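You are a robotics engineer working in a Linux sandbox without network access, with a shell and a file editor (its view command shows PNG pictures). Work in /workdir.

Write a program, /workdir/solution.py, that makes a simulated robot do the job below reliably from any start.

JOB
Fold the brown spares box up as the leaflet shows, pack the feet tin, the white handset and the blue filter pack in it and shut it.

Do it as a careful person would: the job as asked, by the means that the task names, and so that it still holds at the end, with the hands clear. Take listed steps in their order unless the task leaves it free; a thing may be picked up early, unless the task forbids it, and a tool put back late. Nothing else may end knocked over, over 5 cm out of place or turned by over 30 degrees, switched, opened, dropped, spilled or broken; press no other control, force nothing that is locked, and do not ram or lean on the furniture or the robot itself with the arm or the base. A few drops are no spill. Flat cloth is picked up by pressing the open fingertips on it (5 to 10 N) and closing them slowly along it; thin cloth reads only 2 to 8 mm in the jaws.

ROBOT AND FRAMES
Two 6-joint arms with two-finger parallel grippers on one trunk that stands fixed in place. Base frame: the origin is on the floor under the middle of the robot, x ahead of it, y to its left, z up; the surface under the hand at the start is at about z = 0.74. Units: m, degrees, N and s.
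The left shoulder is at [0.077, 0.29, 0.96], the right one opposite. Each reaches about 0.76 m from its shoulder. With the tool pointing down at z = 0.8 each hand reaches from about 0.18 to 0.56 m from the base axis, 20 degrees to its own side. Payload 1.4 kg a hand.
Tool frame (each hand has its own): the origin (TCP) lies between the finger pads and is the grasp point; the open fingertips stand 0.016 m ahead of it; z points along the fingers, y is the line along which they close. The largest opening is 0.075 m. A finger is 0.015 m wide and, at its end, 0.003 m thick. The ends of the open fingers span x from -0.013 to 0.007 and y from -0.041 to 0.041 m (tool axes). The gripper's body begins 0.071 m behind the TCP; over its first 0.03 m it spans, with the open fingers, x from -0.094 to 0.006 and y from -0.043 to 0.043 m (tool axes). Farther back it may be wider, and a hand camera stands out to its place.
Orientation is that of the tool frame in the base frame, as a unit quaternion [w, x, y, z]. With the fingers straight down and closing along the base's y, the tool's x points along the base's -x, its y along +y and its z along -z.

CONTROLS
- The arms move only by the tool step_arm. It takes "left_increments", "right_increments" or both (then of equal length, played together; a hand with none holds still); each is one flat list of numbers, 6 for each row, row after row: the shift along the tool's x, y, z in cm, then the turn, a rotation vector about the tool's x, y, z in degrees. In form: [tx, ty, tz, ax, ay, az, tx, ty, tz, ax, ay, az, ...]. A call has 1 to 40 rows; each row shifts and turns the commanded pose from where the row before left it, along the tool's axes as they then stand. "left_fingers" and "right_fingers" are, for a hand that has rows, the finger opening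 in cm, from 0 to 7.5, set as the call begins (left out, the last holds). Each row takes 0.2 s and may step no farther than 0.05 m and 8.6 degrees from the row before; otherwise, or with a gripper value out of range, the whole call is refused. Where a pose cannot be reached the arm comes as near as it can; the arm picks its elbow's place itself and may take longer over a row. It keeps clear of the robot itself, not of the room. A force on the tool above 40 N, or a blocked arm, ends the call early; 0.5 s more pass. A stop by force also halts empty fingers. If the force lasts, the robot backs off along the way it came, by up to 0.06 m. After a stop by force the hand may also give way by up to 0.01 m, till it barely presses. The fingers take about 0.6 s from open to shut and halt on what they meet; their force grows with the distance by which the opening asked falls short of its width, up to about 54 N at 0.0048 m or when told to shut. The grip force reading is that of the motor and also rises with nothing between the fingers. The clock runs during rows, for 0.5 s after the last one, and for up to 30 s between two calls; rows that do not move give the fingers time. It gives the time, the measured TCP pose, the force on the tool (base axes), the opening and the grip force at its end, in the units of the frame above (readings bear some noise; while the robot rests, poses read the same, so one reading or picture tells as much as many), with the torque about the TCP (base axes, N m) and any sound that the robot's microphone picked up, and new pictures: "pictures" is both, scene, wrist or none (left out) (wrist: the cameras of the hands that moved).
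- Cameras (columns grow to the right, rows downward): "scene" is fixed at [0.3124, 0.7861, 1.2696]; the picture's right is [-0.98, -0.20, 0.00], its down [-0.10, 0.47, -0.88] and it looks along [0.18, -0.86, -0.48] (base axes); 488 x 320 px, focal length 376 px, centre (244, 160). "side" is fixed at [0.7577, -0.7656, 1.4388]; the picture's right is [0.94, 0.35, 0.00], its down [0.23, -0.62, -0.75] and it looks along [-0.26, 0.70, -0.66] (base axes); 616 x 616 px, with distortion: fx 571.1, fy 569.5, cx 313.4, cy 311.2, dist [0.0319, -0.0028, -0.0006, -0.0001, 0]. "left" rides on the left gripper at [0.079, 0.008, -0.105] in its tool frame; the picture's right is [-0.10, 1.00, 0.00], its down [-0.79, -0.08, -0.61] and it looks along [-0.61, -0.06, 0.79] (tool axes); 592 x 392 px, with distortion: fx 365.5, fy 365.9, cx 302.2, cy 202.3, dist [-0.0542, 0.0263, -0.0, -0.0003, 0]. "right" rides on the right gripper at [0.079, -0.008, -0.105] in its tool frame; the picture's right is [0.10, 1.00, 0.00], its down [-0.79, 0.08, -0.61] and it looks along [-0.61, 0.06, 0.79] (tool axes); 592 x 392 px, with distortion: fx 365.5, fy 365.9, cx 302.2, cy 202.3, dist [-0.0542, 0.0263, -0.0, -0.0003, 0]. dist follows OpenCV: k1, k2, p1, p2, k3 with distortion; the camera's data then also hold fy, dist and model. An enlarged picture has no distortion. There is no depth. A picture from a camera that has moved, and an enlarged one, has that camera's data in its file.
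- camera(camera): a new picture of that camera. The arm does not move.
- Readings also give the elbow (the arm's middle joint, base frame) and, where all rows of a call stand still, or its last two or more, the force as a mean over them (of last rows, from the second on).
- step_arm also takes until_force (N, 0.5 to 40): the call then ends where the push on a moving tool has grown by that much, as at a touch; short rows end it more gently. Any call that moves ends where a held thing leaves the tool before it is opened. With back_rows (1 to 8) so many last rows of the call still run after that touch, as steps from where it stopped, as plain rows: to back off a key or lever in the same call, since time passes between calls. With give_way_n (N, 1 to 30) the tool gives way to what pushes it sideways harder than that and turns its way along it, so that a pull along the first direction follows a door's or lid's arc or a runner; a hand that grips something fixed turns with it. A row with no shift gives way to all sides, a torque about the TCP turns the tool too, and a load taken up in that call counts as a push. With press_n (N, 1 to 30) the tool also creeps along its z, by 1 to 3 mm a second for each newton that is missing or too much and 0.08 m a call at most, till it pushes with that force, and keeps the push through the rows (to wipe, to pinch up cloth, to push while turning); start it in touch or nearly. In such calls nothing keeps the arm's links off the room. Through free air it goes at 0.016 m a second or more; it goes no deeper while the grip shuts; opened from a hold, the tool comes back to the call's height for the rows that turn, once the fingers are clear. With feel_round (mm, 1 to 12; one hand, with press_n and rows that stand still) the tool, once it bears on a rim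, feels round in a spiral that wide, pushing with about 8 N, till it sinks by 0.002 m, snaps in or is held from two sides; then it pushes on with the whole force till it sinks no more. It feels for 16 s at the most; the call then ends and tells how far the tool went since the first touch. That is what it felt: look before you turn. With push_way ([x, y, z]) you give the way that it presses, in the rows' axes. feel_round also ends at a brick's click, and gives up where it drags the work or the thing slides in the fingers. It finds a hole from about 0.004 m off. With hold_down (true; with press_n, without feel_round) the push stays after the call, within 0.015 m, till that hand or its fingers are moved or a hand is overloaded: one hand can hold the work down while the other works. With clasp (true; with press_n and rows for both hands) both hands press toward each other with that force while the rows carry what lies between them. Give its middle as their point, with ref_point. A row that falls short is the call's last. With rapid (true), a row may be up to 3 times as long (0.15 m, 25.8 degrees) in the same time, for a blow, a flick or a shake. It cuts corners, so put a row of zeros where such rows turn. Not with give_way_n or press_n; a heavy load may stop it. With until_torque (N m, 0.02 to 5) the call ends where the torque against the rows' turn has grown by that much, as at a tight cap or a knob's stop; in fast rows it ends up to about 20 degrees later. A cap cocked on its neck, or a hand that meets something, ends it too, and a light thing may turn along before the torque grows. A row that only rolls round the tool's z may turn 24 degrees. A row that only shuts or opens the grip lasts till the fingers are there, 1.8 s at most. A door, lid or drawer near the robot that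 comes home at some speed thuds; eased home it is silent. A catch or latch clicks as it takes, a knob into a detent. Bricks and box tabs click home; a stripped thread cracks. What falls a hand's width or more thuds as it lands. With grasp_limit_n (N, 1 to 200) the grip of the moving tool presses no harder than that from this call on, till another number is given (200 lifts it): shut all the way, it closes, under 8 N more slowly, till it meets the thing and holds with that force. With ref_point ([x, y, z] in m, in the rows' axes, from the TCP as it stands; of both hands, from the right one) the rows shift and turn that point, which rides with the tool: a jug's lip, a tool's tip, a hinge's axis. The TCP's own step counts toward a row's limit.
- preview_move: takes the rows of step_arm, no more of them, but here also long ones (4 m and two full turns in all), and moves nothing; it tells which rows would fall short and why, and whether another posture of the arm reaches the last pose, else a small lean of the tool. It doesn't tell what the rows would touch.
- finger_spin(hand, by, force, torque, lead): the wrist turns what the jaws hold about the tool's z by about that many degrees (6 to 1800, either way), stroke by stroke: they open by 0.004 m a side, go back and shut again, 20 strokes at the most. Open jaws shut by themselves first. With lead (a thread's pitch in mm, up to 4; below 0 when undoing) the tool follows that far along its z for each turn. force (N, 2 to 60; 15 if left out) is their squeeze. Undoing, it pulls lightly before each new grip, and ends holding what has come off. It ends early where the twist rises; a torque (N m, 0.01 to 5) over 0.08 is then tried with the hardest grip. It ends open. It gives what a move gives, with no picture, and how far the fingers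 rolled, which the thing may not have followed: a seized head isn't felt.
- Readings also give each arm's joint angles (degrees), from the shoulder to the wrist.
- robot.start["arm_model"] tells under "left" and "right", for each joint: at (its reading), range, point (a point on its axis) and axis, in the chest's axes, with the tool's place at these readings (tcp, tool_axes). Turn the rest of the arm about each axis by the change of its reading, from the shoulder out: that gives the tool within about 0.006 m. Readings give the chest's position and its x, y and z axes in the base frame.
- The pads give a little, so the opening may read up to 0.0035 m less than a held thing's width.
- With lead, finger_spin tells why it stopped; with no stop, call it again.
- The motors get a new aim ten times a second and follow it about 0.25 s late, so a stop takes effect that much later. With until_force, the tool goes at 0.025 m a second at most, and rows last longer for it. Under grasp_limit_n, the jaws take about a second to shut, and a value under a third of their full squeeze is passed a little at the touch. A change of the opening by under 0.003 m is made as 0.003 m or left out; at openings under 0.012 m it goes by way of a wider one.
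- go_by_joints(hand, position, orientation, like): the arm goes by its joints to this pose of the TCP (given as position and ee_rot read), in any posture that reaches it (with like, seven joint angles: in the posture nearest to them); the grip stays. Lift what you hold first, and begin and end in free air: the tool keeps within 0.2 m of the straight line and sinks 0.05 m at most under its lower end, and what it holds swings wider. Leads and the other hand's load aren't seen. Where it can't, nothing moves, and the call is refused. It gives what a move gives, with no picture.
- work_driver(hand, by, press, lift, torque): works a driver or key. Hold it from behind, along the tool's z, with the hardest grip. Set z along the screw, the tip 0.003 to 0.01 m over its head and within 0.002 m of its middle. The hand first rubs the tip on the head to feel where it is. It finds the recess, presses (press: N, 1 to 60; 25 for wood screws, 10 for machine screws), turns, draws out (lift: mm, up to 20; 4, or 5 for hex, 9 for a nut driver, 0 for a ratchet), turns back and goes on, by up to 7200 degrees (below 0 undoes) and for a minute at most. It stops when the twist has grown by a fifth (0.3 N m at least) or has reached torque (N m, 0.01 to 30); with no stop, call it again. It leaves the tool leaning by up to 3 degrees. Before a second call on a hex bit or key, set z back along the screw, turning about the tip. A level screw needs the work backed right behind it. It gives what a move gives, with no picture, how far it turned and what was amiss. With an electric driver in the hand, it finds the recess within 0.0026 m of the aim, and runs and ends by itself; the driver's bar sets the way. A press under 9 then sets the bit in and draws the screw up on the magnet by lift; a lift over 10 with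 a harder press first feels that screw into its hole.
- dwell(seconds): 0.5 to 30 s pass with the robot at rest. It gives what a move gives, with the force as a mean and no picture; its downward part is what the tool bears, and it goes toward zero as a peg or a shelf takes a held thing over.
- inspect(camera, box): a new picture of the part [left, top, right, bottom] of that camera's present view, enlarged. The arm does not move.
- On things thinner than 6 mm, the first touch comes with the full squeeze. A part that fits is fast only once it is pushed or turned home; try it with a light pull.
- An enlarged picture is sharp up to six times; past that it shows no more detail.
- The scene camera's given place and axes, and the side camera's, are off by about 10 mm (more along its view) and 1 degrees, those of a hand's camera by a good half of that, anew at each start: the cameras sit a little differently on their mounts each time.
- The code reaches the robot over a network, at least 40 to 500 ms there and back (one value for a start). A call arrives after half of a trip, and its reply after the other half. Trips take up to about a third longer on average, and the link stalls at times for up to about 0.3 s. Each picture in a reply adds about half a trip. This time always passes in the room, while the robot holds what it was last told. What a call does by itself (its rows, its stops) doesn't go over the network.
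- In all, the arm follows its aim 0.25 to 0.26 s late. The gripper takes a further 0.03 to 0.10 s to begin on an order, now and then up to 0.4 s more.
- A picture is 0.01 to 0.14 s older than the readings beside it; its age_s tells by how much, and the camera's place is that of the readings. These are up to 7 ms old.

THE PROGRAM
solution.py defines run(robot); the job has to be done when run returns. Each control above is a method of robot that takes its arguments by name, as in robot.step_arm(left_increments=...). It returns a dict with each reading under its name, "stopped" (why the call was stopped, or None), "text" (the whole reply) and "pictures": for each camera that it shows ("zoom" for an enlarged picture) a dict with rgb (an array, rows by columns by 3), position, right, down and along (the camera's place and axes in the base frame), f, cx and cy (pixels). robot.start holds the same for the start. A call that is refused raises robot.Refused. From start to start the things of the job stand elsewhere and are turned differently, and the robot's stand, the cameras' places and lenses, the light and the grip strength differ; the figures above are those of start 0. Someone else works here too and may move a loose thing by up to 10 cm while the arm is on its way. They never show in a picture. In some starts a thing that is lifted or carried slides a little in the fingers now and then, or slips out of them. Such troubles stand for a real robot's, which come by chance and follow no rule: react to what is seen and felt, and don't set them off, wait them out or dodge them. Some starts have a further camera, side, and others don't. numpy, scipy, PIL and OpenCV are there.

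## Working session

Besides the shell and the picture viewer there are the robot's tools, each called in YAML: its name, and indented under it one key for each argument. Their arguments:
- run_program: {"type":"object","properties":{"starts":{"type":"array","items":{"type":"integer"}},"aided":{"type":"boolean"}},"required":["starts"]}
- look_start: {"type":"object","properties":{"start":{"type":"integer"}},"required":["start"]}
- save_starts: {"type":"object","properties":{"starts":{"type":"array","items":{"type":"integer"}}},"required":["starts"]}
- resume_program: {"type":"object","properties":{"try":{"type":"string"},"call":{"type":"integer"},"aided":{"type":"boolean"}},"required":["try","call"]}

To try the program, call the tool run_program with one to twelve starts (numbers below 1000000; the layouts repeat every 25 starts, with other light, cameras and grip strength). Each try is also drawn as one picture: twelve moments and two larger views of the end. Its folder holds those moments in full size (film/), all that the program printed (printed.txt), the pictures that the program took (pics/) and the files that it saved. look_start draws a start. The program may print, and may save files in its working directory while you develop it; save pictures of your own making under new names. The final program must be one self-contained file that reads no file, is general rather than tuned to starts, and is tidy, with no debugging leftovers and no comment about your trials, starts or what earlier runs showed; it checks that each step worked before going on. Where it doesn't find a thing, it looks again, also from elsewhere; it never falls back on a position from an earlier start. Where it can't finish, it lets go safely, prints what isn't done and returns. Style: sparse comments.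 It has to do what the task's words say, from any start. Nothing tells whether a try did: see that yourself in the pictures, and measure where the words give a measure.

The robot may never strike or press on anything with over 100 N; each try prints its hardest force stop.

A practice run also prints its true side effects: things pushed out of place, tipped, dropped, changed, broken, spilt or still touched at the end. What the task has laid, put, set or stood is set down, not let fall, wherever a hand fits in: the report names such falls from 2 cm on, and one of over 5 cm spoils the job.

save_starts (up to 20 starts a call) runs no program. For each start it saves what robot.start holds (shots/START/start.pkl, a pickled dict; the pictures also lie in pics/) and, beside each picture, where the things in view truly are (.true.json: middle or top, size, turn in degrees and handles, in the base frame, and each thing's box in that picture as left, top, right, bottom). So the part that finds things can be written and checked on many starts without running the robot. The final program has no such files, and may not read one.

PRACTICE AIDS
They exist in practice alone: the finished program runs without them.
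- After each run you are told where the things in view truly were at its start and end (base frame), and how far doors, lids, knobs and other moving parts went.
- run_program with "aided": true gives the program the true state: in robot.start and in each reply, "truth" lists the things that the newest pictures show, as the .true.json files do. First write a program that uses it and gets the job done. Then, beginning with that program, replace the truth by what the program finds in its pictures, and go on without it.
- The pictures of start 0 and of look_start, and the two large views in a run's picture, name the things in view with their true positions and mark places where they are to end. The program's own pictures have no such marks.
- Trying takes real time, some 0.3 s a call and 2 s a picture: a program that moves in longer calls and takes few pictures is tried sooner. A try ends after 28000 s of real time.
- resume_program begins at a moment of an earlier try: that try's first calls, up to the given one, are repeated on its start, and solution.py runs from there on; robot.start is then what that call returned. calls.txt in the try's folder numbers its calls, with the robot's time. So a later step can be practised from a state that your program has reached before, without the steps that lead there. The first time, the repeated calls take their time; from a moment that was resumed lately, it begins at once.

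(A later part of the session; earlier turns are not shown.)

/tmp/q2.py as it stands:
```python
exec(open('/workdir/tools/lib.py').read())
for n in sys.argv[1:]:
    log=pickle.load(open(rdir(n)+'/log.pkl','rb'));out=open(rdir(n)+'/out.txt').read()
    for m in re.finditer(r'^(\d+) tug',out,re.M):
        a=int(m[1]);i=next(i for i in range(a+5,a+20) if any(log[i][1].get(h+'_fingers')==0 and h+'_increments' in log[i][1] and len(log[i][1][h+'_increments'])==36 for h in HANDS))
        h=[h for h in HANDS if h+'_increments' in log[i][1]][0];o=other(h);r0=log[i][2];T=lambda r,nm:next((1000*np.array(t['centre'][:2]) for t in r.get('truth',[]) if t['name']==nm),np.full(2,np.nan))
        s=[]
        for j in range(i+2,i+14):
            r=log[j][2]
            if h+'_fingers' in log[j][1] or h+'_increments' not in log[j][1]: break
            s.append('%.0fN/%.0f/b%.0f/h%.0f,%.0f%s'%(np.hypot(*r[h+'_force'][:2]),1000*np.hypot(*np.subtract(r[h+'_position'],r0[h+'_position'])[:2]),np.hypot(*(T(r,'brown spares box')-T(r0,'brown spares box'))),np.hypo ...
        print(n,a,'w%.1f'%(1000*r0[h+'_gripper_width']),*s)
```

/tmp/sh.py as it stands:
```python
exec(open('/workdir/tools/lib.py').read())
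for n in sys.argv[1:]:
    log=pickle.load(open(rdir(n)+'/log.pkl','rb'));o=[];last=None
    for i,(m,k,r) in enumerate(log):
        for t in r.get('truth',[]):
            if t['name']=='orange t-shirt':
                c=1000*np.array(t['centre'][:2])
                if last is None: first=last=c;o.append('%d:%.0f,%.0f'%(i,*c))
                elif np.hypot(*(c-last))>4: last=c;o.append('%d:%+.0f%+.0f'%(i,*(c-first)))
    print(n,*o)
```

```bash
cd /workdir && cp old/solution_062.py solution.py; for s in 27 52 77 102; do echo "--- $s"; cut -c1-110 runs/067_start$s/out.txt; done; python3 /tmp/sh.py 067.85 067.70 067.95 067.110; python3 /tmp/q2.py 067.27 067.52 067.77 067.102; for s in 85 70 95 110; do echo "--- $s"; grep -v "^[0-9]* \(raising\|setting\|turning\|folding\|lift\) \|^  plan\|^==" runs/067_start$s/out.txt | cut -c1-110; done
```

```text
--- 27
variant 1
found 485,-99,-63.1 agree 0.99 486,-96,-63.0 edge 0.271 tin=345,265,0 hand=560,229,44 pack=680,-518,120
== survey 15 1min
15 slide 445,-79,-68.8 > at=450,-77,-69.7   
26 tug 590,-153,1 at 616,-173,1 > at=450,-71,-69.5   
54 slide 410,-51,-75.2 > at=414,-50,-77.1   
65 tug 545,-121,1 at 577,-110,1 > at=410,-51,-78.5  ORAN-3-40 
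97 slide 390,-31,-84.2 > at=389,-26,-84.5   
== free 108 46min
end 19:05 19:51 108 cpu 28 at=390,-27,-84.4 eNf=1 sF=1 wF=1 eFf=1 eFb=1
--- 52
variant 2
found 484,-99,-63.0 agree 0.99 486,-96,-63.0 edge 0.271 tin=345,264,0 hand=560,229,44 pack=680,-518,120
== survey 15 1min
15 slide 444,-79,-68.7 > at=448,-76,-69.2   
26 tug 591,-155,1 at 616,-170,1 > at=448,-75,-68.8   
53 slide 408,-55,-74.6 > at=413,-55,-76.4   
   STOP [('tug', 1412)] +80  the held thing left the tool; the commanded pose is
64 tug 546,-124,1 at 577,-113,1 > at=405,-59,-80.7  ORAN-47+16 
95 slide 365,-39,-86.5 > at=370,-36,-86.9   
   STOP [('tug', 1412)] +122  the force on the tool passed its limit at 40 N (the
106 tug 496,-120,1 at 520,-119,1 > at=390,-51,-92.9  ORAN-74+20 
137 slide 370,-31,-98.7 > at=369,-26,-98.3   
148 tug 481,-132,1 at 499,-131,1 > at=373,-38,-100.4  ORAN-59+4 
== free 178 64min
end 19:04 20:08 178 cpu 35 at=375,-39,-100.4 sN=1 eNf=1 wF=1 eFb=1
--- 77
variant 3
found 484,-100,-63.2 agree 0.99 486,-96,-63.0 edge 0.271 tin=345,264,0 hand=560,228,44 pack=678,-518,122
== survey 15 1min
15 slide 444,-80,-68.9 > at=451,-79,-68.8   
26 tug 592,-143,1 at 628,-143,1 > at=451,-83,-68.7   
51 slide 411,-63,-74.5 > at=416,-62,-76.5   
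62 tug 550,-126,1 at 577,-113,1 > at=443,-93,-85.3  ORAN-21-10 FOLD-1-14 
92 slide 403,-73,-88.2 > at=409,-71,-89.2   
   STOP [('tug', 1412)] +120  the force on the tool passed its limit at 40 N (the
103 tug 526,-158,1 at 556,-158,1 > at=437,-93,-95.2  ORAN-31-13 
135 slide 397,-73,-95.2 > at=405,-70,-96.5   
146 tug 519,-178,1 at 538,-179,1 > at=408,-75,-99.0  ORAN-20-32 
== free 174 61min
end 19:05 20:06 174 cpu 36 at=408,-75,-99.0 eNf=1 sF=1 wF=1
--- 102
variant 4
found 485,-99,-63.0 agree 0.99 486,-96,-63.0 edge 0.271 tin=345,264,0 hand=561,229,44 pack=681,-518,120
== survey 15 1min
15 slide 445,-79,-68.7 > at=454,-79,-68.2   
26 tug 597,-143,1 at 631,-143,1 > at=453,-79,-68.4   
51 slide 413,-59,-74.1 > at=420,-58,-75.4   
   STOP [('tug', 1412)] +78  the arm was blocked; the commanded pose is now the 
62 tug 555,-120,1 at 583,-107,1 > at=421,-65,-79.1  ORAN-31+5 
93 slide 381,-45,-84.8 > at=386,-41,-84.6   
   STOP [('tug', 1412)] +121  the arm was blocked; the commanded pose is now the 
104 tug 512,-120,1 at 538,-116,1 > at=408,-61,-89.1  ORAN-59+13 agree 0.83/4
136 slide 378,-41,-94.8 > at=376,-40,-95.3   
147 tug 486,-137,1 at 511,-140,1 > at=428,-73,-97.5  ORAN-68+5 agree 0.97/8
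180 slide 388,-53,-100.4 > at=391,-49,-100.7   
191 tug 496,-158,1 at 517,-161,1 > at=419,-77,-102.2  ORAN-71-6 
FAILED getting the cloth off the box
end 19:04 20:12 222 cpu 42 at=420,-78,-102.0 front=1 flap=1 sN=1 wN=1 eNf=1 sF=4 wF=1
067.85 17:563,-71 25:-5-4 27:+11+10 28:+17+17
067.70 8:563,-171 25:-4+1 28:+16-9 29:+29-13 30:+25-11 31:+32-13
067.95 8:563,-171 27:+2-5 28:+16-17 30:+21-18
067.110 17:563,-71 25:-5-3 27:+7+8 28:+16+16 434:+23+17
067.27 26 w8.4 9N/13/b0/h7,20 10N/17/b1/h7,20 8N/21/b1/h6,19 5N/61/b0/h7,21 6N/40/b0/h7,20
067.27 65 w3.6 7N/15/b0/h7,19 7N/18/b0/h7,19 10N/22/b0/h8,20 11N/25/b1/h9,19 16N/28/b1/h8,19 19N/33/b2/h9,18 18N/38/b4/h10,20 1N/178/b3/h8,20 6N/51/b3/h8,19
067.52 26 w7.4 6N/33/b0/h6,22 5N/39/b1/h8,23 5N/52/b1/h7,21 5N/42/b1/h6,22
067.52 64 w5.7 7N/7/b0/h12,19 9N/10/b0/h10,19 9N/12/b0/h11,18 9N/29/b6/h8,18 1N/120/b7/h1,3!9 (righ 1N/120/b7/h9,21 5N/51/b7/h9,20
067.52 106 w3.7 7N/6/b0/h6,22 10N/8/b0/h5,22 11N/10/b0/h6,22 9N/28/b16/h5,21 1N/28/b23/h2,4!9 (left
067.52 148 w4.1 8N/6/b0/h7,23 10N/7/b0/h8,22 12N/9/b0/h8,22 10N/14/b3/h8,20 12N/22/b5/h8,21 1N/119/b13/h8,20 4N/50/b13/h8,21
067.77 26 w6.0 6N/30/b1/h11,19 7N/40/b1/h11,20 6N/37/b1/h11,20
067.77 62 w5.6 7N/15/b0/h8,20 10N/20/b0/h7,18 11N/24/b1/h8,19 14N/31/b4/h9,19 15N/38/b6/h9,18 18N/46/b7/h10,19 14N/96/b41/h7,20 7N/48/b40/h6,20
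067.77 103 w4.2 9N/11/b1/h8,21 10N/13/b0/h8,20 10N/15/b0/h7,20 14N/32/b13/h6,20 15N/39/b18/h6,18 1N/43/b36/h1,1!4 (left
067.77 146 w3.8 9N/6/b0/h4,21 9N/8/b0/h5,20 10N/12/b2/h6,19 6N/88/b5/h5,20 5N/45/b5/h6,20
067.102 26 w4.6 5N/33/b0/h6,19 4N/45/b0/h6,19 6N/40/b0/h7,20
067.102 62 w4.2 7N/7/b0/h7,22 11N/10/b0/h7,22 12N/12/b0/h6,22 10N/21/b6/h6,23 1N/22/b9/h1,6!4 (righ
067.102 104 w3.7 7N/7/b0/h8,22 10N/9/b0/h7,22 12N/11/b0/h8,22 12N/18/b4/h8,22 12N/39/b22/h8,20 1N/39/b30/h2,3!4 (righ
067.102 147 w4.4 7N/5/b0/h8,20 9N/7/b0/h8,21 9N/18/b6/h6,19 10N/24/b10/h6,21 12N/29/b13/h6,21 15N/41/b25/h7,21 10N/89/b80/h4,19 3N/66/b71/h8,20
067.102 191 w4.8 7N/9/b0/h6,20 7N/11/b0/h6,20 11N/14/b0/h5,19 11N/20/b2/h7,21 13N/26/b5/h7,21 12N/45/b26/h8,21 11N/69/b52/h6,20 3N/42/b39/h9,22
--- 85
found 328,-69,96.9 agree 0.99 336,-61,98.0 edge 0.139 tin=221,354,0 hand=416,318,-120 pack=630,-333,168
15 tug 460,-75,1 at 478,-74,1 > at=324,-72,96.5   
42 slide 330,-108,94.0 > at=330,-111,94.1   
   STOP [('pinch', 1583)] +57  the force on the tool passed its limit at 40 N (the
110 slide 382,-124,94.0 > at=379,-129,93.6   
119 slide 390,-100,90.0 > at=393,-95,90.2   
441 slide 398,-100,90.0 > at=401,-93,89.8   
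483 slide 390,-108,90.0 > at=385,-113,89.8   
492 slide 382,-84,90.0 > at=378,-80,89.5   
517 slide 406,-100,92.0 > at=403,-107,91.8   
526 slide 402,-84,94.0 > at=398,-79,93.7   
535 crease > at=398,-79,93.6 front=22 ridge=45 !ridge=50  
   heard click, click
563 roll_front > at=398,-80,93.5 front=90 ridge=98 inner=90 !ridge=88 !sN=89 !eFf=90  
602 spread_sides > at=398,-80,93.6 ridge=90 sN=90 eNf=90 sF=90 eFf=90   
781 slide 398,-108,90.0 > at=398,-113,89.7   
834 fetch > at=399,-109,89.3  tin=427,-137,0 
853 fetch > at=399,-109,89.4  hand=395,-69,-180 
871 fetch >   pack=356,-130,90 
888 slide 386,-92,90.0 > at=387,-89,90.3  tin=416,-118,0 hand=382,-49,-178 pack=344,-111,90 
897 slide 378,-92,90.0 > at=387,-89,90.4   
906 slide 382,-92,90.0 > at=387,-89,90.5   
915 slide 378,-92,90.0 > at=387,-89,90.4   
924 raise_back_wall > at=388,-90,90.4 eNb=90   
924 raise_back_wall > at=386,-91,92.4 back=18 lid=10 flap=48 !back=27 !lid=-0 !flap=52  
947 shut_lid > at=385,-91,92.5 back=88 lid=91 flap=65 !flap=87  
end 19:04 20:14 977 cpu 165 at=386,-90,92.1 front=89 ridge=88 inner=91 back=87 lid=93 flap=87 sN=89 wN=88 eNf=
--- 70
found 314,-92,105.7 agree 0.99 316,-91,106.1 edge 0.142 tin=252,311,0 hand=418,245,-10 pack=628,-356,132
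15 tug 465,-171,1 at 487,-170,1 > at=313,-92,105.7  ORAN+31-13 
43 slide 303,-112,100.0 > at=304,-115,100.4   
91 park > at=305,-114,100.4  hand=418,329,-10 
106 slide 330,-60,88.0 > at=331,-58,89.4   
115 slide 330,-60,88.0 > at=330,-60,88.2   
146 slide 378,-28,84.0 > at=375,-26,83.9   
155 slide 382,-100,90.0 > at=382,-98,89.6   
486 crease > at=375,-116,89.5 front=22 ridge=46 !ridge=53  
   STOP [('roll_front', 1764)] +531  the held thing left the tool; the commanded pose is
   heard click, click
   STOP [('roll_front', 1784)] +537  the force on the tool passed its limit at 40 N (the
514 roll_front > at=375,-118,89.4 front=90 ridge=99 inner=88 !ridge=90 !sN=89  
557 spread_sides > at=375,-117,89.5 ridge=90 inner=90 sN=90 eNf=90 sF=90 eFf=90   
872 fetch > at=373,-111,88.9  tin=400,-137,0 
893 fetch > at=374,-112,88.8  hand=371,-72,0 
911 pack=630,-354,132!626,-357,131
911 fetch > at=374,-111,88.9  pack=331,-136,90 
928 raise_back_wall > eNb=90 eFb=86   
928 raise_back_wall > at=373,-113,89.7 back=25 flap=50   
951 shut_lid > at=372,-112,89.5 back=88 lid=90 flap=60 !flap=87  
end 19:04 20:14 981 cpu 163 at=372,-112,89.2 front=89 ridge=90 inner=90 back=87 lid=93 flap=87 sN=89 wN=88 eNf
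--- 95
found 314,-92,105.6 agree 0.99 316,-91,106.1 edge 0.142 tin=253,311,0 hand=418,245,-10 pack=629,-357,132
15 tug 465,-171,1 at 487,-170,1 > at=313,-91,105.6  ORAN+20-16 
41 slide 293,-101,99.9 > at=298,-102,100.7   
90 park >   hand=419,341,-10 
105 slide 330,-52,88.0 > at=332,-47,88.9   
114 slide 330,-52,88.0 > at=330,-53,88.2   
142 slide 374,-28,84.0 > at=373,-21,83.4   
151 slide 378,-76,86.0 > at=377,-79,86.7   
463 crease > at=373,-95,86.7 front=22 ridge=42 !ridge=51  
   heard click, click
491 roll_front > at=372,-96,86.6 front=90 ridge=100 inner=87 !ridge=90 !eFf=90  
530 spread_sides > at=372,-95,86.5 ridge=90 inner=90 sN=90 eNf=90 sF=90 eFf=90   
634 slide 398,-100,90.0 > at=397,-102,89.5   
packing the feet tin: the feet tin has been moved
781 fetch >   tin=246,329,0!255,312,22 
788 tin=251,311,0
788 fetch > at=391,-105,90.1  tin=420,-129,0 
807 fetch >   hand=391,-62,-180!387,-65,-1 
825 fetch > at=392,-105,90.0  pack=350,-132,-90 
842 raise_back_wall > at=392,-105,90.1 eNb=88 eFb=88   
842 raise_back_wall > at=391,-106,90.9 back=24 lid=2 flap=48   
865 shut_lid > at=391,-118,90.6 back=88 lid=90 flap=64 !flap=87 tin=419,-142,0 hand=389,-77,0 pack=348,-143,90
end 19:05 20:09 895 cpu 157 at=390,-118,90.0 front=89 ridge=90 inner=90 back=87 lid=93 flap=87 sN=89 wN=88 eNf
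--- 110
found 328,-68,96.8 agree 0.99 336,-61,98.0 edge 0.136 tin=223,355,0 hand=416,318,-120 pack=630,-333,168
15 tug 460,-77,1 at 478,-77,1 > at=327,-66,96.5   
41 slide 330,-124,92.0 > at=328,-126,92.0   
104 slide 382,-124,92.0 > at=375,-122,89.6   
113 slide 394,-100,90.0 > at=394,-91,89.8   
415 slide 414,-100,90.0 > at=414,-99,89.6   
424 slide 410,-92,92.0 > at=404,-89,91.9   
433 crease > at=405,-88,92.1 front=23 ridge=43 !ridge=48 ORAN+6+1 
   heard click, click
   STOP [('roll_front', 1784)] +486  the force on the tool passed its limit at 40 N (the
461 roll_front > at=404,-89,91.9 front=89 ridge=98 inner=90 !ridge=89 !sN=89 !sF=89  agree 0.85/4
506 spread_sides > at=405,-89,92.1 front=90 ridge=90 sN=90 eNf=90 sF=90 eFf=90   
652 park >    
722 fetch > at=403,-92,92.3  tin=431,-116,0 
741 fetch > at=404,-92,92.3  hand=400,-51,-177 
759 fetch > at=403,-92,92.3  pack=362,-114,93 
776 slide 386,-100,90.0 > at=402,-93,92.3   
785 raise_back_wall > eNb=89 eFb=90   
785 raise_back_wall > at=401,-94,94.3 back=16 lid=8 flap=50 !back=24 !lid=-0 !flap=55  
shutting the lid: right hand out of reach, approached as far as the arm can: row 4 (row 4: the arm would meet 
808 shut_lid > at=401,-107,93.2 back=50 lid=27 flap=58 !back=78 !lid=32 tin=428,-130,0 hand=397,-65,-177 pack=
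829 slide 394,-92,90.0 > at=392,-80,89.5  tin=427,-120,0!417,-105,36 hand=397,-55,-177!392,-38,180 pack=348,-9
839 slide 386,-100,90.0 >   tin=434,-100,0!417,-105,36 hand=404,-34,-177!392,-38,180 pack=355,-77,90!349,-108,
848 slide 390,-100,90.0 > at=393,-88,89.7  tin=437,-87,0!417,-113,36 hand=407,-21,-177!391,-46,180 pack=358,-6
858 shut_lid > at=393,-101,89.4 back=88 lid=91 flap=66 !flap=87 tin=438,-100,0!418,-126,36 hand=408,-34,-177!3
end 19:05 20:10 888 cpu 159 at=393,-101,89.2 front=89 ridge=89 inner=90 back=87 lid=93 flap=87 sN=89 wN=88 eNf
```

```bash
cd /workdir; wc -l src/*.py; cat src/65_move.py
```

```text
   205 src/10_kin.py
   174 src/20_motion.py
   124 src/30_plan.py
   114 src/40_box.py
   271 src/50_sight.py
   201 src/55_table.py
   223 src/60_work.py
   207 src/65_move.py
   368 src/70_fold.py
   152 src/75_order.py
   111 src/80_job.py
    17 src/90_run.py
  2167 total


# ---------------------------------------------------------------- moving things about

SLIDING = dict(x=(-20, 25, 50, 2), heading=(-80, 0, 80, 4), lean=(0, 0, 45, 15))


TUG = [16, 12, 60, 0]


class Mover(Worker):
    """Slides the box and fetches, carries and sets down the things."""

    def stroke(self, tracks, press):
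        """Presses fingertips on something and draws it along; a track gives the poses from 0 to 1."""
        def pose(track, t, height, force=0.0, share=0.0):
            push = force * (share * unit(track(t + 0.1)[0] - track(t)[0]) - UP)
            return *raised(track(t), height), np.r_[push, 0, 0, 0]

        def go(*points, **options):
            self.arms.move({h: [pose(track, *p) for p in points] for h, track in tracks.items()}, **options)

        self.arms.travel({h: pose(track, 0, 0.09) for h, track in tracks.items()}, fingers=0, grasp_limit_n=HARD)
        go((0, 0.012), rest=0)
        go((0, 0), (0, 0, press), step=0.004)
        go(*[(t, 0, press, 0.6) for t in (0.1, 0.4, 0.7, 1.0)], step=0.008)
        go((1, 0), (1, 0.012), (1, 0.1))

    def track_to(self, place, c):
        """The poses of a fingertip that goes along with the box from where that lies to a place."""
        start, change = self.box.place, place - self.box.place
        change[2] = wrap(change[2], 2 * np.pi)

        def pose(t):
            heading = c.heading + t * np.degrees(change[2])
            return box_frame(*(start + change * t), self.box.mirror).at(c.x, c.y, CARD), tool_axes(heading, c.lean, heading)
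        return pose

    def slide(self, place):
        """Slides the box to a place with both hands, aiming a little beyond it as the fingers slip."""
        box = self.box
        place = place + np.clip(0.5 * wrap(place - box.place, 2 * np.pi), *np.outer((-1, 1), (0.004, 0.008, 0.05)))

        def stages(c):
            track = self.track_to(place, c)
            yield {c.hand: ([raised(track(t), z) for t in (0, 1) for z in (0, 0.08)], 0)}
            if c.y < HALF and max(box.angles["side", k] for k in (NEAR, FAR)) > 30:
                yield room_in_box(box.frame, track(0), 0) + 15

        plans = [self.plan(stages, hand={self.front_hand: 0}, y=(-50, -30, 10, 2), **SLIDING),
                 self.plan(stages, hand={self.back_hand: 0}, y=(180, 230, 265, 2), **SLIDING)]
        tracks = {c.hand: self.track_to(place, c) for c in plans}
        box.place = place - 0.25 * wrap(place - box.place, 2 * np.pi)
        self.stroke(tracks, 8)

    def tug(self, snag, spot):
        """Pinches cloth at a spot and pulls it off the blank, which the other hand holds in line with the snag."""
        arms, frame = self.arms, self.box.frame
        outward, abreast = np.clip(bearing(spot - frame.at(0, frame.local(spot)[1])), -50, 50), frame.local(snag)[1]

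        def pinch(c, distance=0.0, height=0.0, pull=0.0):
            return (spot + distance * c.away + height * UP, tool_axes(c.cloth_heading, c.cloth_lean, c.cloth_heading),
                    np.r_[pull * c.away, 0, 0, 0])

        def stages(c):
            c.hold = frame.at(c.x, c.y, CARD - 1), tool_axes(c.heading, c.lean, c.heading), np.r_[-TUG[0] * UP, 0, 0, 0]
            c.away = unit((snag - c.hold[0]) * (1, 1, 0))
            braced = *c.hold[:2], c.hold[2] - np.r_[TUG[1] * c.away, 0, 0, 0]
            yield {c.hand: ([pinch(c, 0, 0.09), pinch(c), pinch(c, 0.04, 0.008, 15)], 45),
                   other(c.hand): ([raised(c.hold, 0.1), braced], c.spread)}
            tips = frame.local(c.hold[0] + np.outer((-1, 1), c.hold[1][:, 1]) * c.spread / 2000)
            yield 2 * np.abs(tips[:, 1] + HALF - 4.5).min() - 10  # The fingertips would catch in the slots.

        c = self.plan(stages, 0, hand=dict.fromkeys(HANDS, 0), spread={TUG[2]: 0}, x=(-50, 20, 60, 2),
                      y=(max(abreast - 190, -140), np.clip(abreast, -140, 250), min(abreast + 190, 250), 15),
                      heading=(-110, 0, 110, 2), lean=(0, 0, 40, 10),
                      cloth_heading=(outward - 70, outward, outward + 70, 6), cloth_lean=(0, 0, 58, 6))
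        hand = c.hand
        self.rest(hand)
        self.begin_held(c, pinch(c, 0, 0.09), 45)
        self.go(hand, pinch(c, 0, 0.015), step=0.02, rest=0)
        self.go(hand, pinch(c), step=0.005)
        arms.bear(hand, -6 * UP)
        self.go(hand, arms.standing(hand), fingers=0, rest=5)
        if arms.opening(hand) < 1:
            raise Hindered("the jaws missed the cloth")
        arms.bear(other(hand), c.hold[2][:3] - TUG[1] * c.away)
        for pull in range(2, 30, 3):
            low, rest = pinch(c, 0.02, 0.008, pull), 2
            way, across = [low], 0.02 * np.cross(UP, c.away)
            if pull > 9:
                if TUG[3] == 1:
                    rest = 12
                if TUG[3] == 2:
                    way += [pinch(c, 0.02, 0.045, pull), low]
                if TUG[3] == 3:
                    way += [(low[0] + k * across, *low[1:]) for k in (1, -1, 0)]
                if TUG[3] == 4:
                    way = [(low[0] + 0.025 * UP, low[1], low[2] + np.r_[0.5 * pull * UP, 0, 0, 0])]
            self.go(hand, *way, step=0.008, rest=rest)
            if np.hypot(*(arms.pose(hand)[0] - spot)[:2]) > 0.03 + 0.001 * pull:
                break
        self.go(hand, pinch(c, 0.035, 0.008), step=0.012)
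        self.squeeze(hand, 45)
        self.go(hand, pinch(c, 0.03, 0.04), pinch(c, 0.02, 0.11), step=0.02, rest=0)

    def draw_in(self, thing, spot):
        """Hooks the fingertips over the far edge of a thing and draws it toward a spot."""
        hand, frame, shift = nearer_hand(thing.place), thing.frame(), np.r_[spot[:2] - thing.place[:2], 0]
        away = -unit(shift) @ frame.axes[:, :2]
        edge = np.min(thing.size[:2] / 2 / (1 if thing.round else np.abs(away) + 1e-6))
        start = frame.at(*(edge + 13) * away, thing.size[2] - 4)
        outward = bearing(start - arm_base(hand))

        def track(c):
            return lambda t: (start + t * shift, tool_axes(c.heading, c.lean * (1 - t * c.rise), outward))

        c = self.plan(lambda c: [{hand: ([raised(track(c)(t), z) for t in (0, 0.5, 1) for z in (0, 0.09)], 0)}],
                      heading=(outward - 112, outward, outward + 112, 6), lean=(0, 0, 64, 25), rise=(0, 0.5, 0.7, 4))
        self.rest(other(hand))
        self.stroke({hand: track(c)}, 3)
        thing.place[:2] += 0.7 * shift[:2]

    def carry(self, thing, place, into_box=False):
        """Picks a thing up and sets it down at a place."""
        arms, width = self.arms, thing.size[1]
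        around = np.concatenate([self.box.rim(), self.table.heaps]
                                + [t.outline() for t in self.things if t is not thing and t.place is not None])

        def grasp(c, at, floor=0.0):
            return thing.frame(at).pose(c.along, 0, 4 + floor + 0.5 * abs(c.tilt), c.heading, c.lean, c.tilt)

        def ends(c):
            here = thing.place * (1, 1, not thing.round) + (0, 0, c.spin)
            return grasp(c, here), grasp(c, place + (0, 0, c.turn), CARD * into_box)

        def hover(pose):
            return pose[0] + 0.02 * UP + pose[1] @ (0.022, 0, -0.08), pose[1]

        def stages(c):
            pick, put = ends(c)
            yield {c.hand: ([hover(pick), raised(pick, 0.1), pick, raised(put, 0.07), put], 75),
                   other(c.hand): ([RESTING[other(c.hand)]], 75)}
            yield 1000 * cdist(finger_points(pick, 75), around).min() + 5
            yield 15 + 3 * (40 - abs(c.lean)) if c.lean * cosd(c.heading) < 0 else 50
            if into_box:
                yield 2 * room_in_box(self.box.frame, put, width + 8) + 20

        turns = (dict(spin=(-180, 0, 180, 0), turn=(-180, 0, 180, 0), along=(0, 0, 0, 0), heading={0: 0}) if thing.round
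                 else dict(spin={0: 0}, turn={0: 0, 180: 0}, along=(-5, 0, 5, 3), heading={0: 0, 180: 0}))
        c = self.plan(stages, 5, hand={nearer_hand(thing.place): 0}, lean=(-40, 0, 40, 8), tilt=(-6, 0, 6, 5), **turns)
        hand = c.hand
        self.rest(other(hand))
        planned = thing.place.copy()
        if not thing.find(self.views_from({hand: hover(ends(c)[0])}), self.table, 0.02, 0.5):
            raise Hindered(f"the {thing.name} is not under the hand")
        if np.hypot(*(thing.place - planned)[:2]) > 0.013:
            raise Hindered(f"the {thing.name} has been moved")
        thing.place[2] = planned[2] + wrap(thing.place[2] - planned[2], 180)
        pick, put = ends(c)

        load = (thing.outline() - thing.size[2] / 1000 * UP - pick[0]) @ pick[1]
        over_cloth = self.table.at(self.table.off_cloth, np.linspace(pick[0], put[0])).min() < 0.04
        height = 0.115 if over_cloth else 0.072

        def check_grip():
            if abs(arms.opening(hand) - width + 1.5) > 5:
                raise Hindered(f"the {thing.name} is not in the jaws")

        def lower(pose):
            """Tells if the thing has come all the way down."""
            check_grip()
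            self.go(hand, raised(pose, 0.06), raised(pose, 0.01), step=0.012, rest=0)
            self.go(hand, pose, (*pose[:2], vec(0, 0, -2, 0, 0, 0)), step=0.004)
            return arms.pose(hand)[0][2] < pose[0][2] + 0.012

        def take(start, end):
            self.go(hand, raised(start, 0.025), raised(start, height), step=0.015)
            check_grip()
            arms.travel({hand: raised(end, height)}, load, preview=True)

        aimed = thing.place.copy()
        self.go(hand, raised(pick, 0.035), step=0.02, rest=2, pictures="wrist")
        if not thing.find(self.newest_views([hand]), self.table, 0.005, 0.45) and thing.doubts < 3:
            thing.doubts += 1
            thing.find(self.newest_views([hand]), self.table, 0.11)
            raise Hindered(f"the {thing.name} is no longer between the fingers")
        thing.place = aimed
        self.go(hand, pick, step=0.006)
        if arms.pose(hand)[0][2] > pick[0][2] + 0.008:
            raise Hindered(f"the fingers do not pass the {thing.name}")
        self.go(hand, pick, fingers=0, grasp_limit_n=thing.grip, rest=5)
        check_grip()
        try:
            take(pick, put)
        except Hindered:
            put = pick
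        if not lower(put) and put is not pick:
            take(put, pick)
            put = pick
            lower(put)
        if put is not pick:
            thing.place = place.copy()
        arms.bear(hand, NO_PUSH, fingers=width + 10, rest=3)
        self.go(hand, raised(put, 0.03), raised(put, 0.1), step=0.012, rest=0)
        if put is pick:
            raise Hindered(f"the place for the {thing.name} is out of reach")
```

```bash
cd /workdir; cat src/80_job.py src/90_run.py; cat tools/build.sh; cat exp/b1.py; ls old
```

```text
# ---------------------------------------------------------------- the job

class Job(Arranger):
    def fold_sides(self):
        angles = self.box.angles

        def lift(k):
            self.pinch(("side", k), WALL, (-40, 0, 40, 3), 135)

        def set_upright(k):
            if angles["side", k] < 68 and self.retries % 2:
                lift(k)
            else:
                self.push_side(k, max(20 - 2.5 * self.retries, 15))

        for k in (FAR, NEAR):
            self.repeat("raising a side", lambda: lift(k), lambda: angles["side", k] > 50, [("side", k)], 14)
        for k in (FAR, NEAR):
            self.repeat("setting a side upright", lambda: set_upright(k), lambda: angles["side", k] > 82,
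                        carried_by([("side", k)]), 5, lambda: angles["side", k] > 70)

    def fold_ear(self, k, end):
        angles, ear = self.box.angles, ("ear", k, end)
        least, top = (87, 182) if end == BACK else (82, 172)
        self.repeat("turning an ear in", lambda: self.sweep_ear(k, end, top + 7 * (self.retries + (k == FAR))),
                    lambda: angles[ear] > least, [("side", k), ear], 4, lambda: angles[ear] > least - 8, (80, 90))

    def fold_ears(self):
        for end in (BACK, FRONT):
            for k in (NEAR, FAR):
                self.fold_ear(k, end)

    def fold_front(self):
        angles, wall = self.box.angles, ["front", "ridge", "inner"]

        def turned():
            return sum(angles[name] for name in wall)

        def lift():
            self.pinch("inner", INNER + RIDGE / 2, (-13, -12, -11, 3), 75, (14, 15, 16, 1), 20, [90])

        def crease():
            if turned() < 30 and self.retries % 2:
                lift()
            else:
                self.crease_ridge()

        self.repeat("lifting the inner wall's edge", lift, lambda: turned() > max(23 - self.retries, 16), ["inner"], 12)
        for k in (NEAR, FAR):
            self.repeat("setting a side upright", lambda: self.push_side(k),
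                        lambda: angles["side", k] > 84, [("side", k)], 1, lambda: True)
        self.repeat("creasing the front wall's top", crease, lambda: turned() > 70, wall[:2], 7, hoped=(22, 46))
        self.repeat("locking the front wall", self.roll_front, lambda: angles["front"] > 68 and "click" in self.arms.heard,
                    wall, 5, lambda: angles["front"] > 78, (90, 90, 90))
        locked = wall + [name for k in (NEAR, FAR) for name in (("side", k), ("ear", k, FRONT))]
        angles.update(dict.fromkeys(locked, 89.5))
        self.attempt("spreading the sides", self.spread_sides)
        self.look()

    def crease_lid(self):
        angles = self.box.angles
        for k in (FAR, NEAR):
            wing = "wing", k
            self.repeat("folding a wing of the lid", lambda: self.pinch(wing, WING, (200, 226, 252, 3), 170),
                        lambda: angles[wing] > 84, [wing], 16, lambda: angles[wing] > 76)
        self.repeat("folding the lid's flap", lambda: self.pinch("flap", FLAP, (-20, 0, 20, 3), 95, inside=30),
                    lambda: angles["flap"] > 26, ["flap"], 10, lambda: angles["flap"] > 18)

    def square_back_ears(self):
        """Nudges the back ears in if they have come to stand in the back wall's way."""
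        ears = [("ear", k, BACK) for k in (NEAR, FAR)]
        self.look(ears)
        for ear in ears:
            for top in (104, 110 if self.tin.packed else 182):
                if self.box.angles[ear] < 85:
                    self.attempt("turning an ear in", self.sweep_ear, ear[1], BACK, top)
                    self.look(ears)

    def pack(self, thing):
        def slot():
            frame = self.box.frame
            return np.r_[frame.at(*thing.slot[:2])[:2], bearing(frame.axes[:, 0]) + thing.slot[2]]

        for tries in range(13):
            if tries:
                self.attempt(f"packing the {thing.name}", self.fetch, thing, slot(), True)
                self.look()
            self.locate(thing)
            astray = cdist(thing.outline(), thing.outline(slot())).min(1).max()
            thing.packed = self.holds(thing) and astray < 0.011 + 0.003 * tries
            if thing.packed:
                return
        raise Failed(f"packing the {thing.name}")

    def pack_all(self):
        self.square_back_ears()
        for thing in self.things:
            self.settle()
            self.pack(thing)

    def close(self):
        angles, lid = self.box.angles, ["back", "lid", "flap"]

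        def raise_back_wall():
            self.square_back_ears()
            self.raise_lid()

        self.repeat("raising the back wall", raise_back_wall, lambda: angles["back"] > 15, lid, hoped=(25, 0, 52))
        self.repeat("shutting the lid", self.shut_lid, lambda: angles["back"] + angles["lid"] > 174, lid, hoped=(89, 91, 88))


def run(robot):
    job = Job(robot)
    steps = {"finding the box": job.survey, "freeing it": job.free_blank, "folding the sides up": job.fold_sides,
             "turning the ears in": job.fold_ears, "locking the front wall": job.fold_front,
             "folding the lid's wings and flap": job.crease_lid, "packing": job.pack_all, "shutting the lid": job.close}
    try:
        for name in list(steps):
            steps[name]()
            del steps[name]
            print(f"Done: {name}.")
    except (Failed, Hindered, robot.Refused, ValueError) as why:
        job.clear()
        print(f"Gave up: {why}. Not done: {', '.join(steps)}.")
        return
    print("The box is folded, packed and shut.")
#!/bin/bash
cd /workdir; cat src/[0-8]*.py exp/dev.py - > solution.py; python3 -m py_compile solution.py
def body(J):
    steps=dict(survey=J.survey,free=J.free_blank,sides=J.fold_sides,ears=J.fold_ears,front=J.fold_front,creased=J.crease_lid,packed=J.pack_all,shut=J.close)
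    names=list(steps);a,_,b=opt('STEPS','-').partition('-')
    for n in names[names.index(a or 'survey'):names.index(b or ('shut' if _ else a))+1]: steps[n]();J.mark(n)
10_kin.py
20_motion.py
30_plan.py
b2.py
b3.py
b4.py
dev.py
e3.py
e4.py
solution_062.py
src_057
src_059
src_060
src_061
src_062
src_063b
src_ctx5
```

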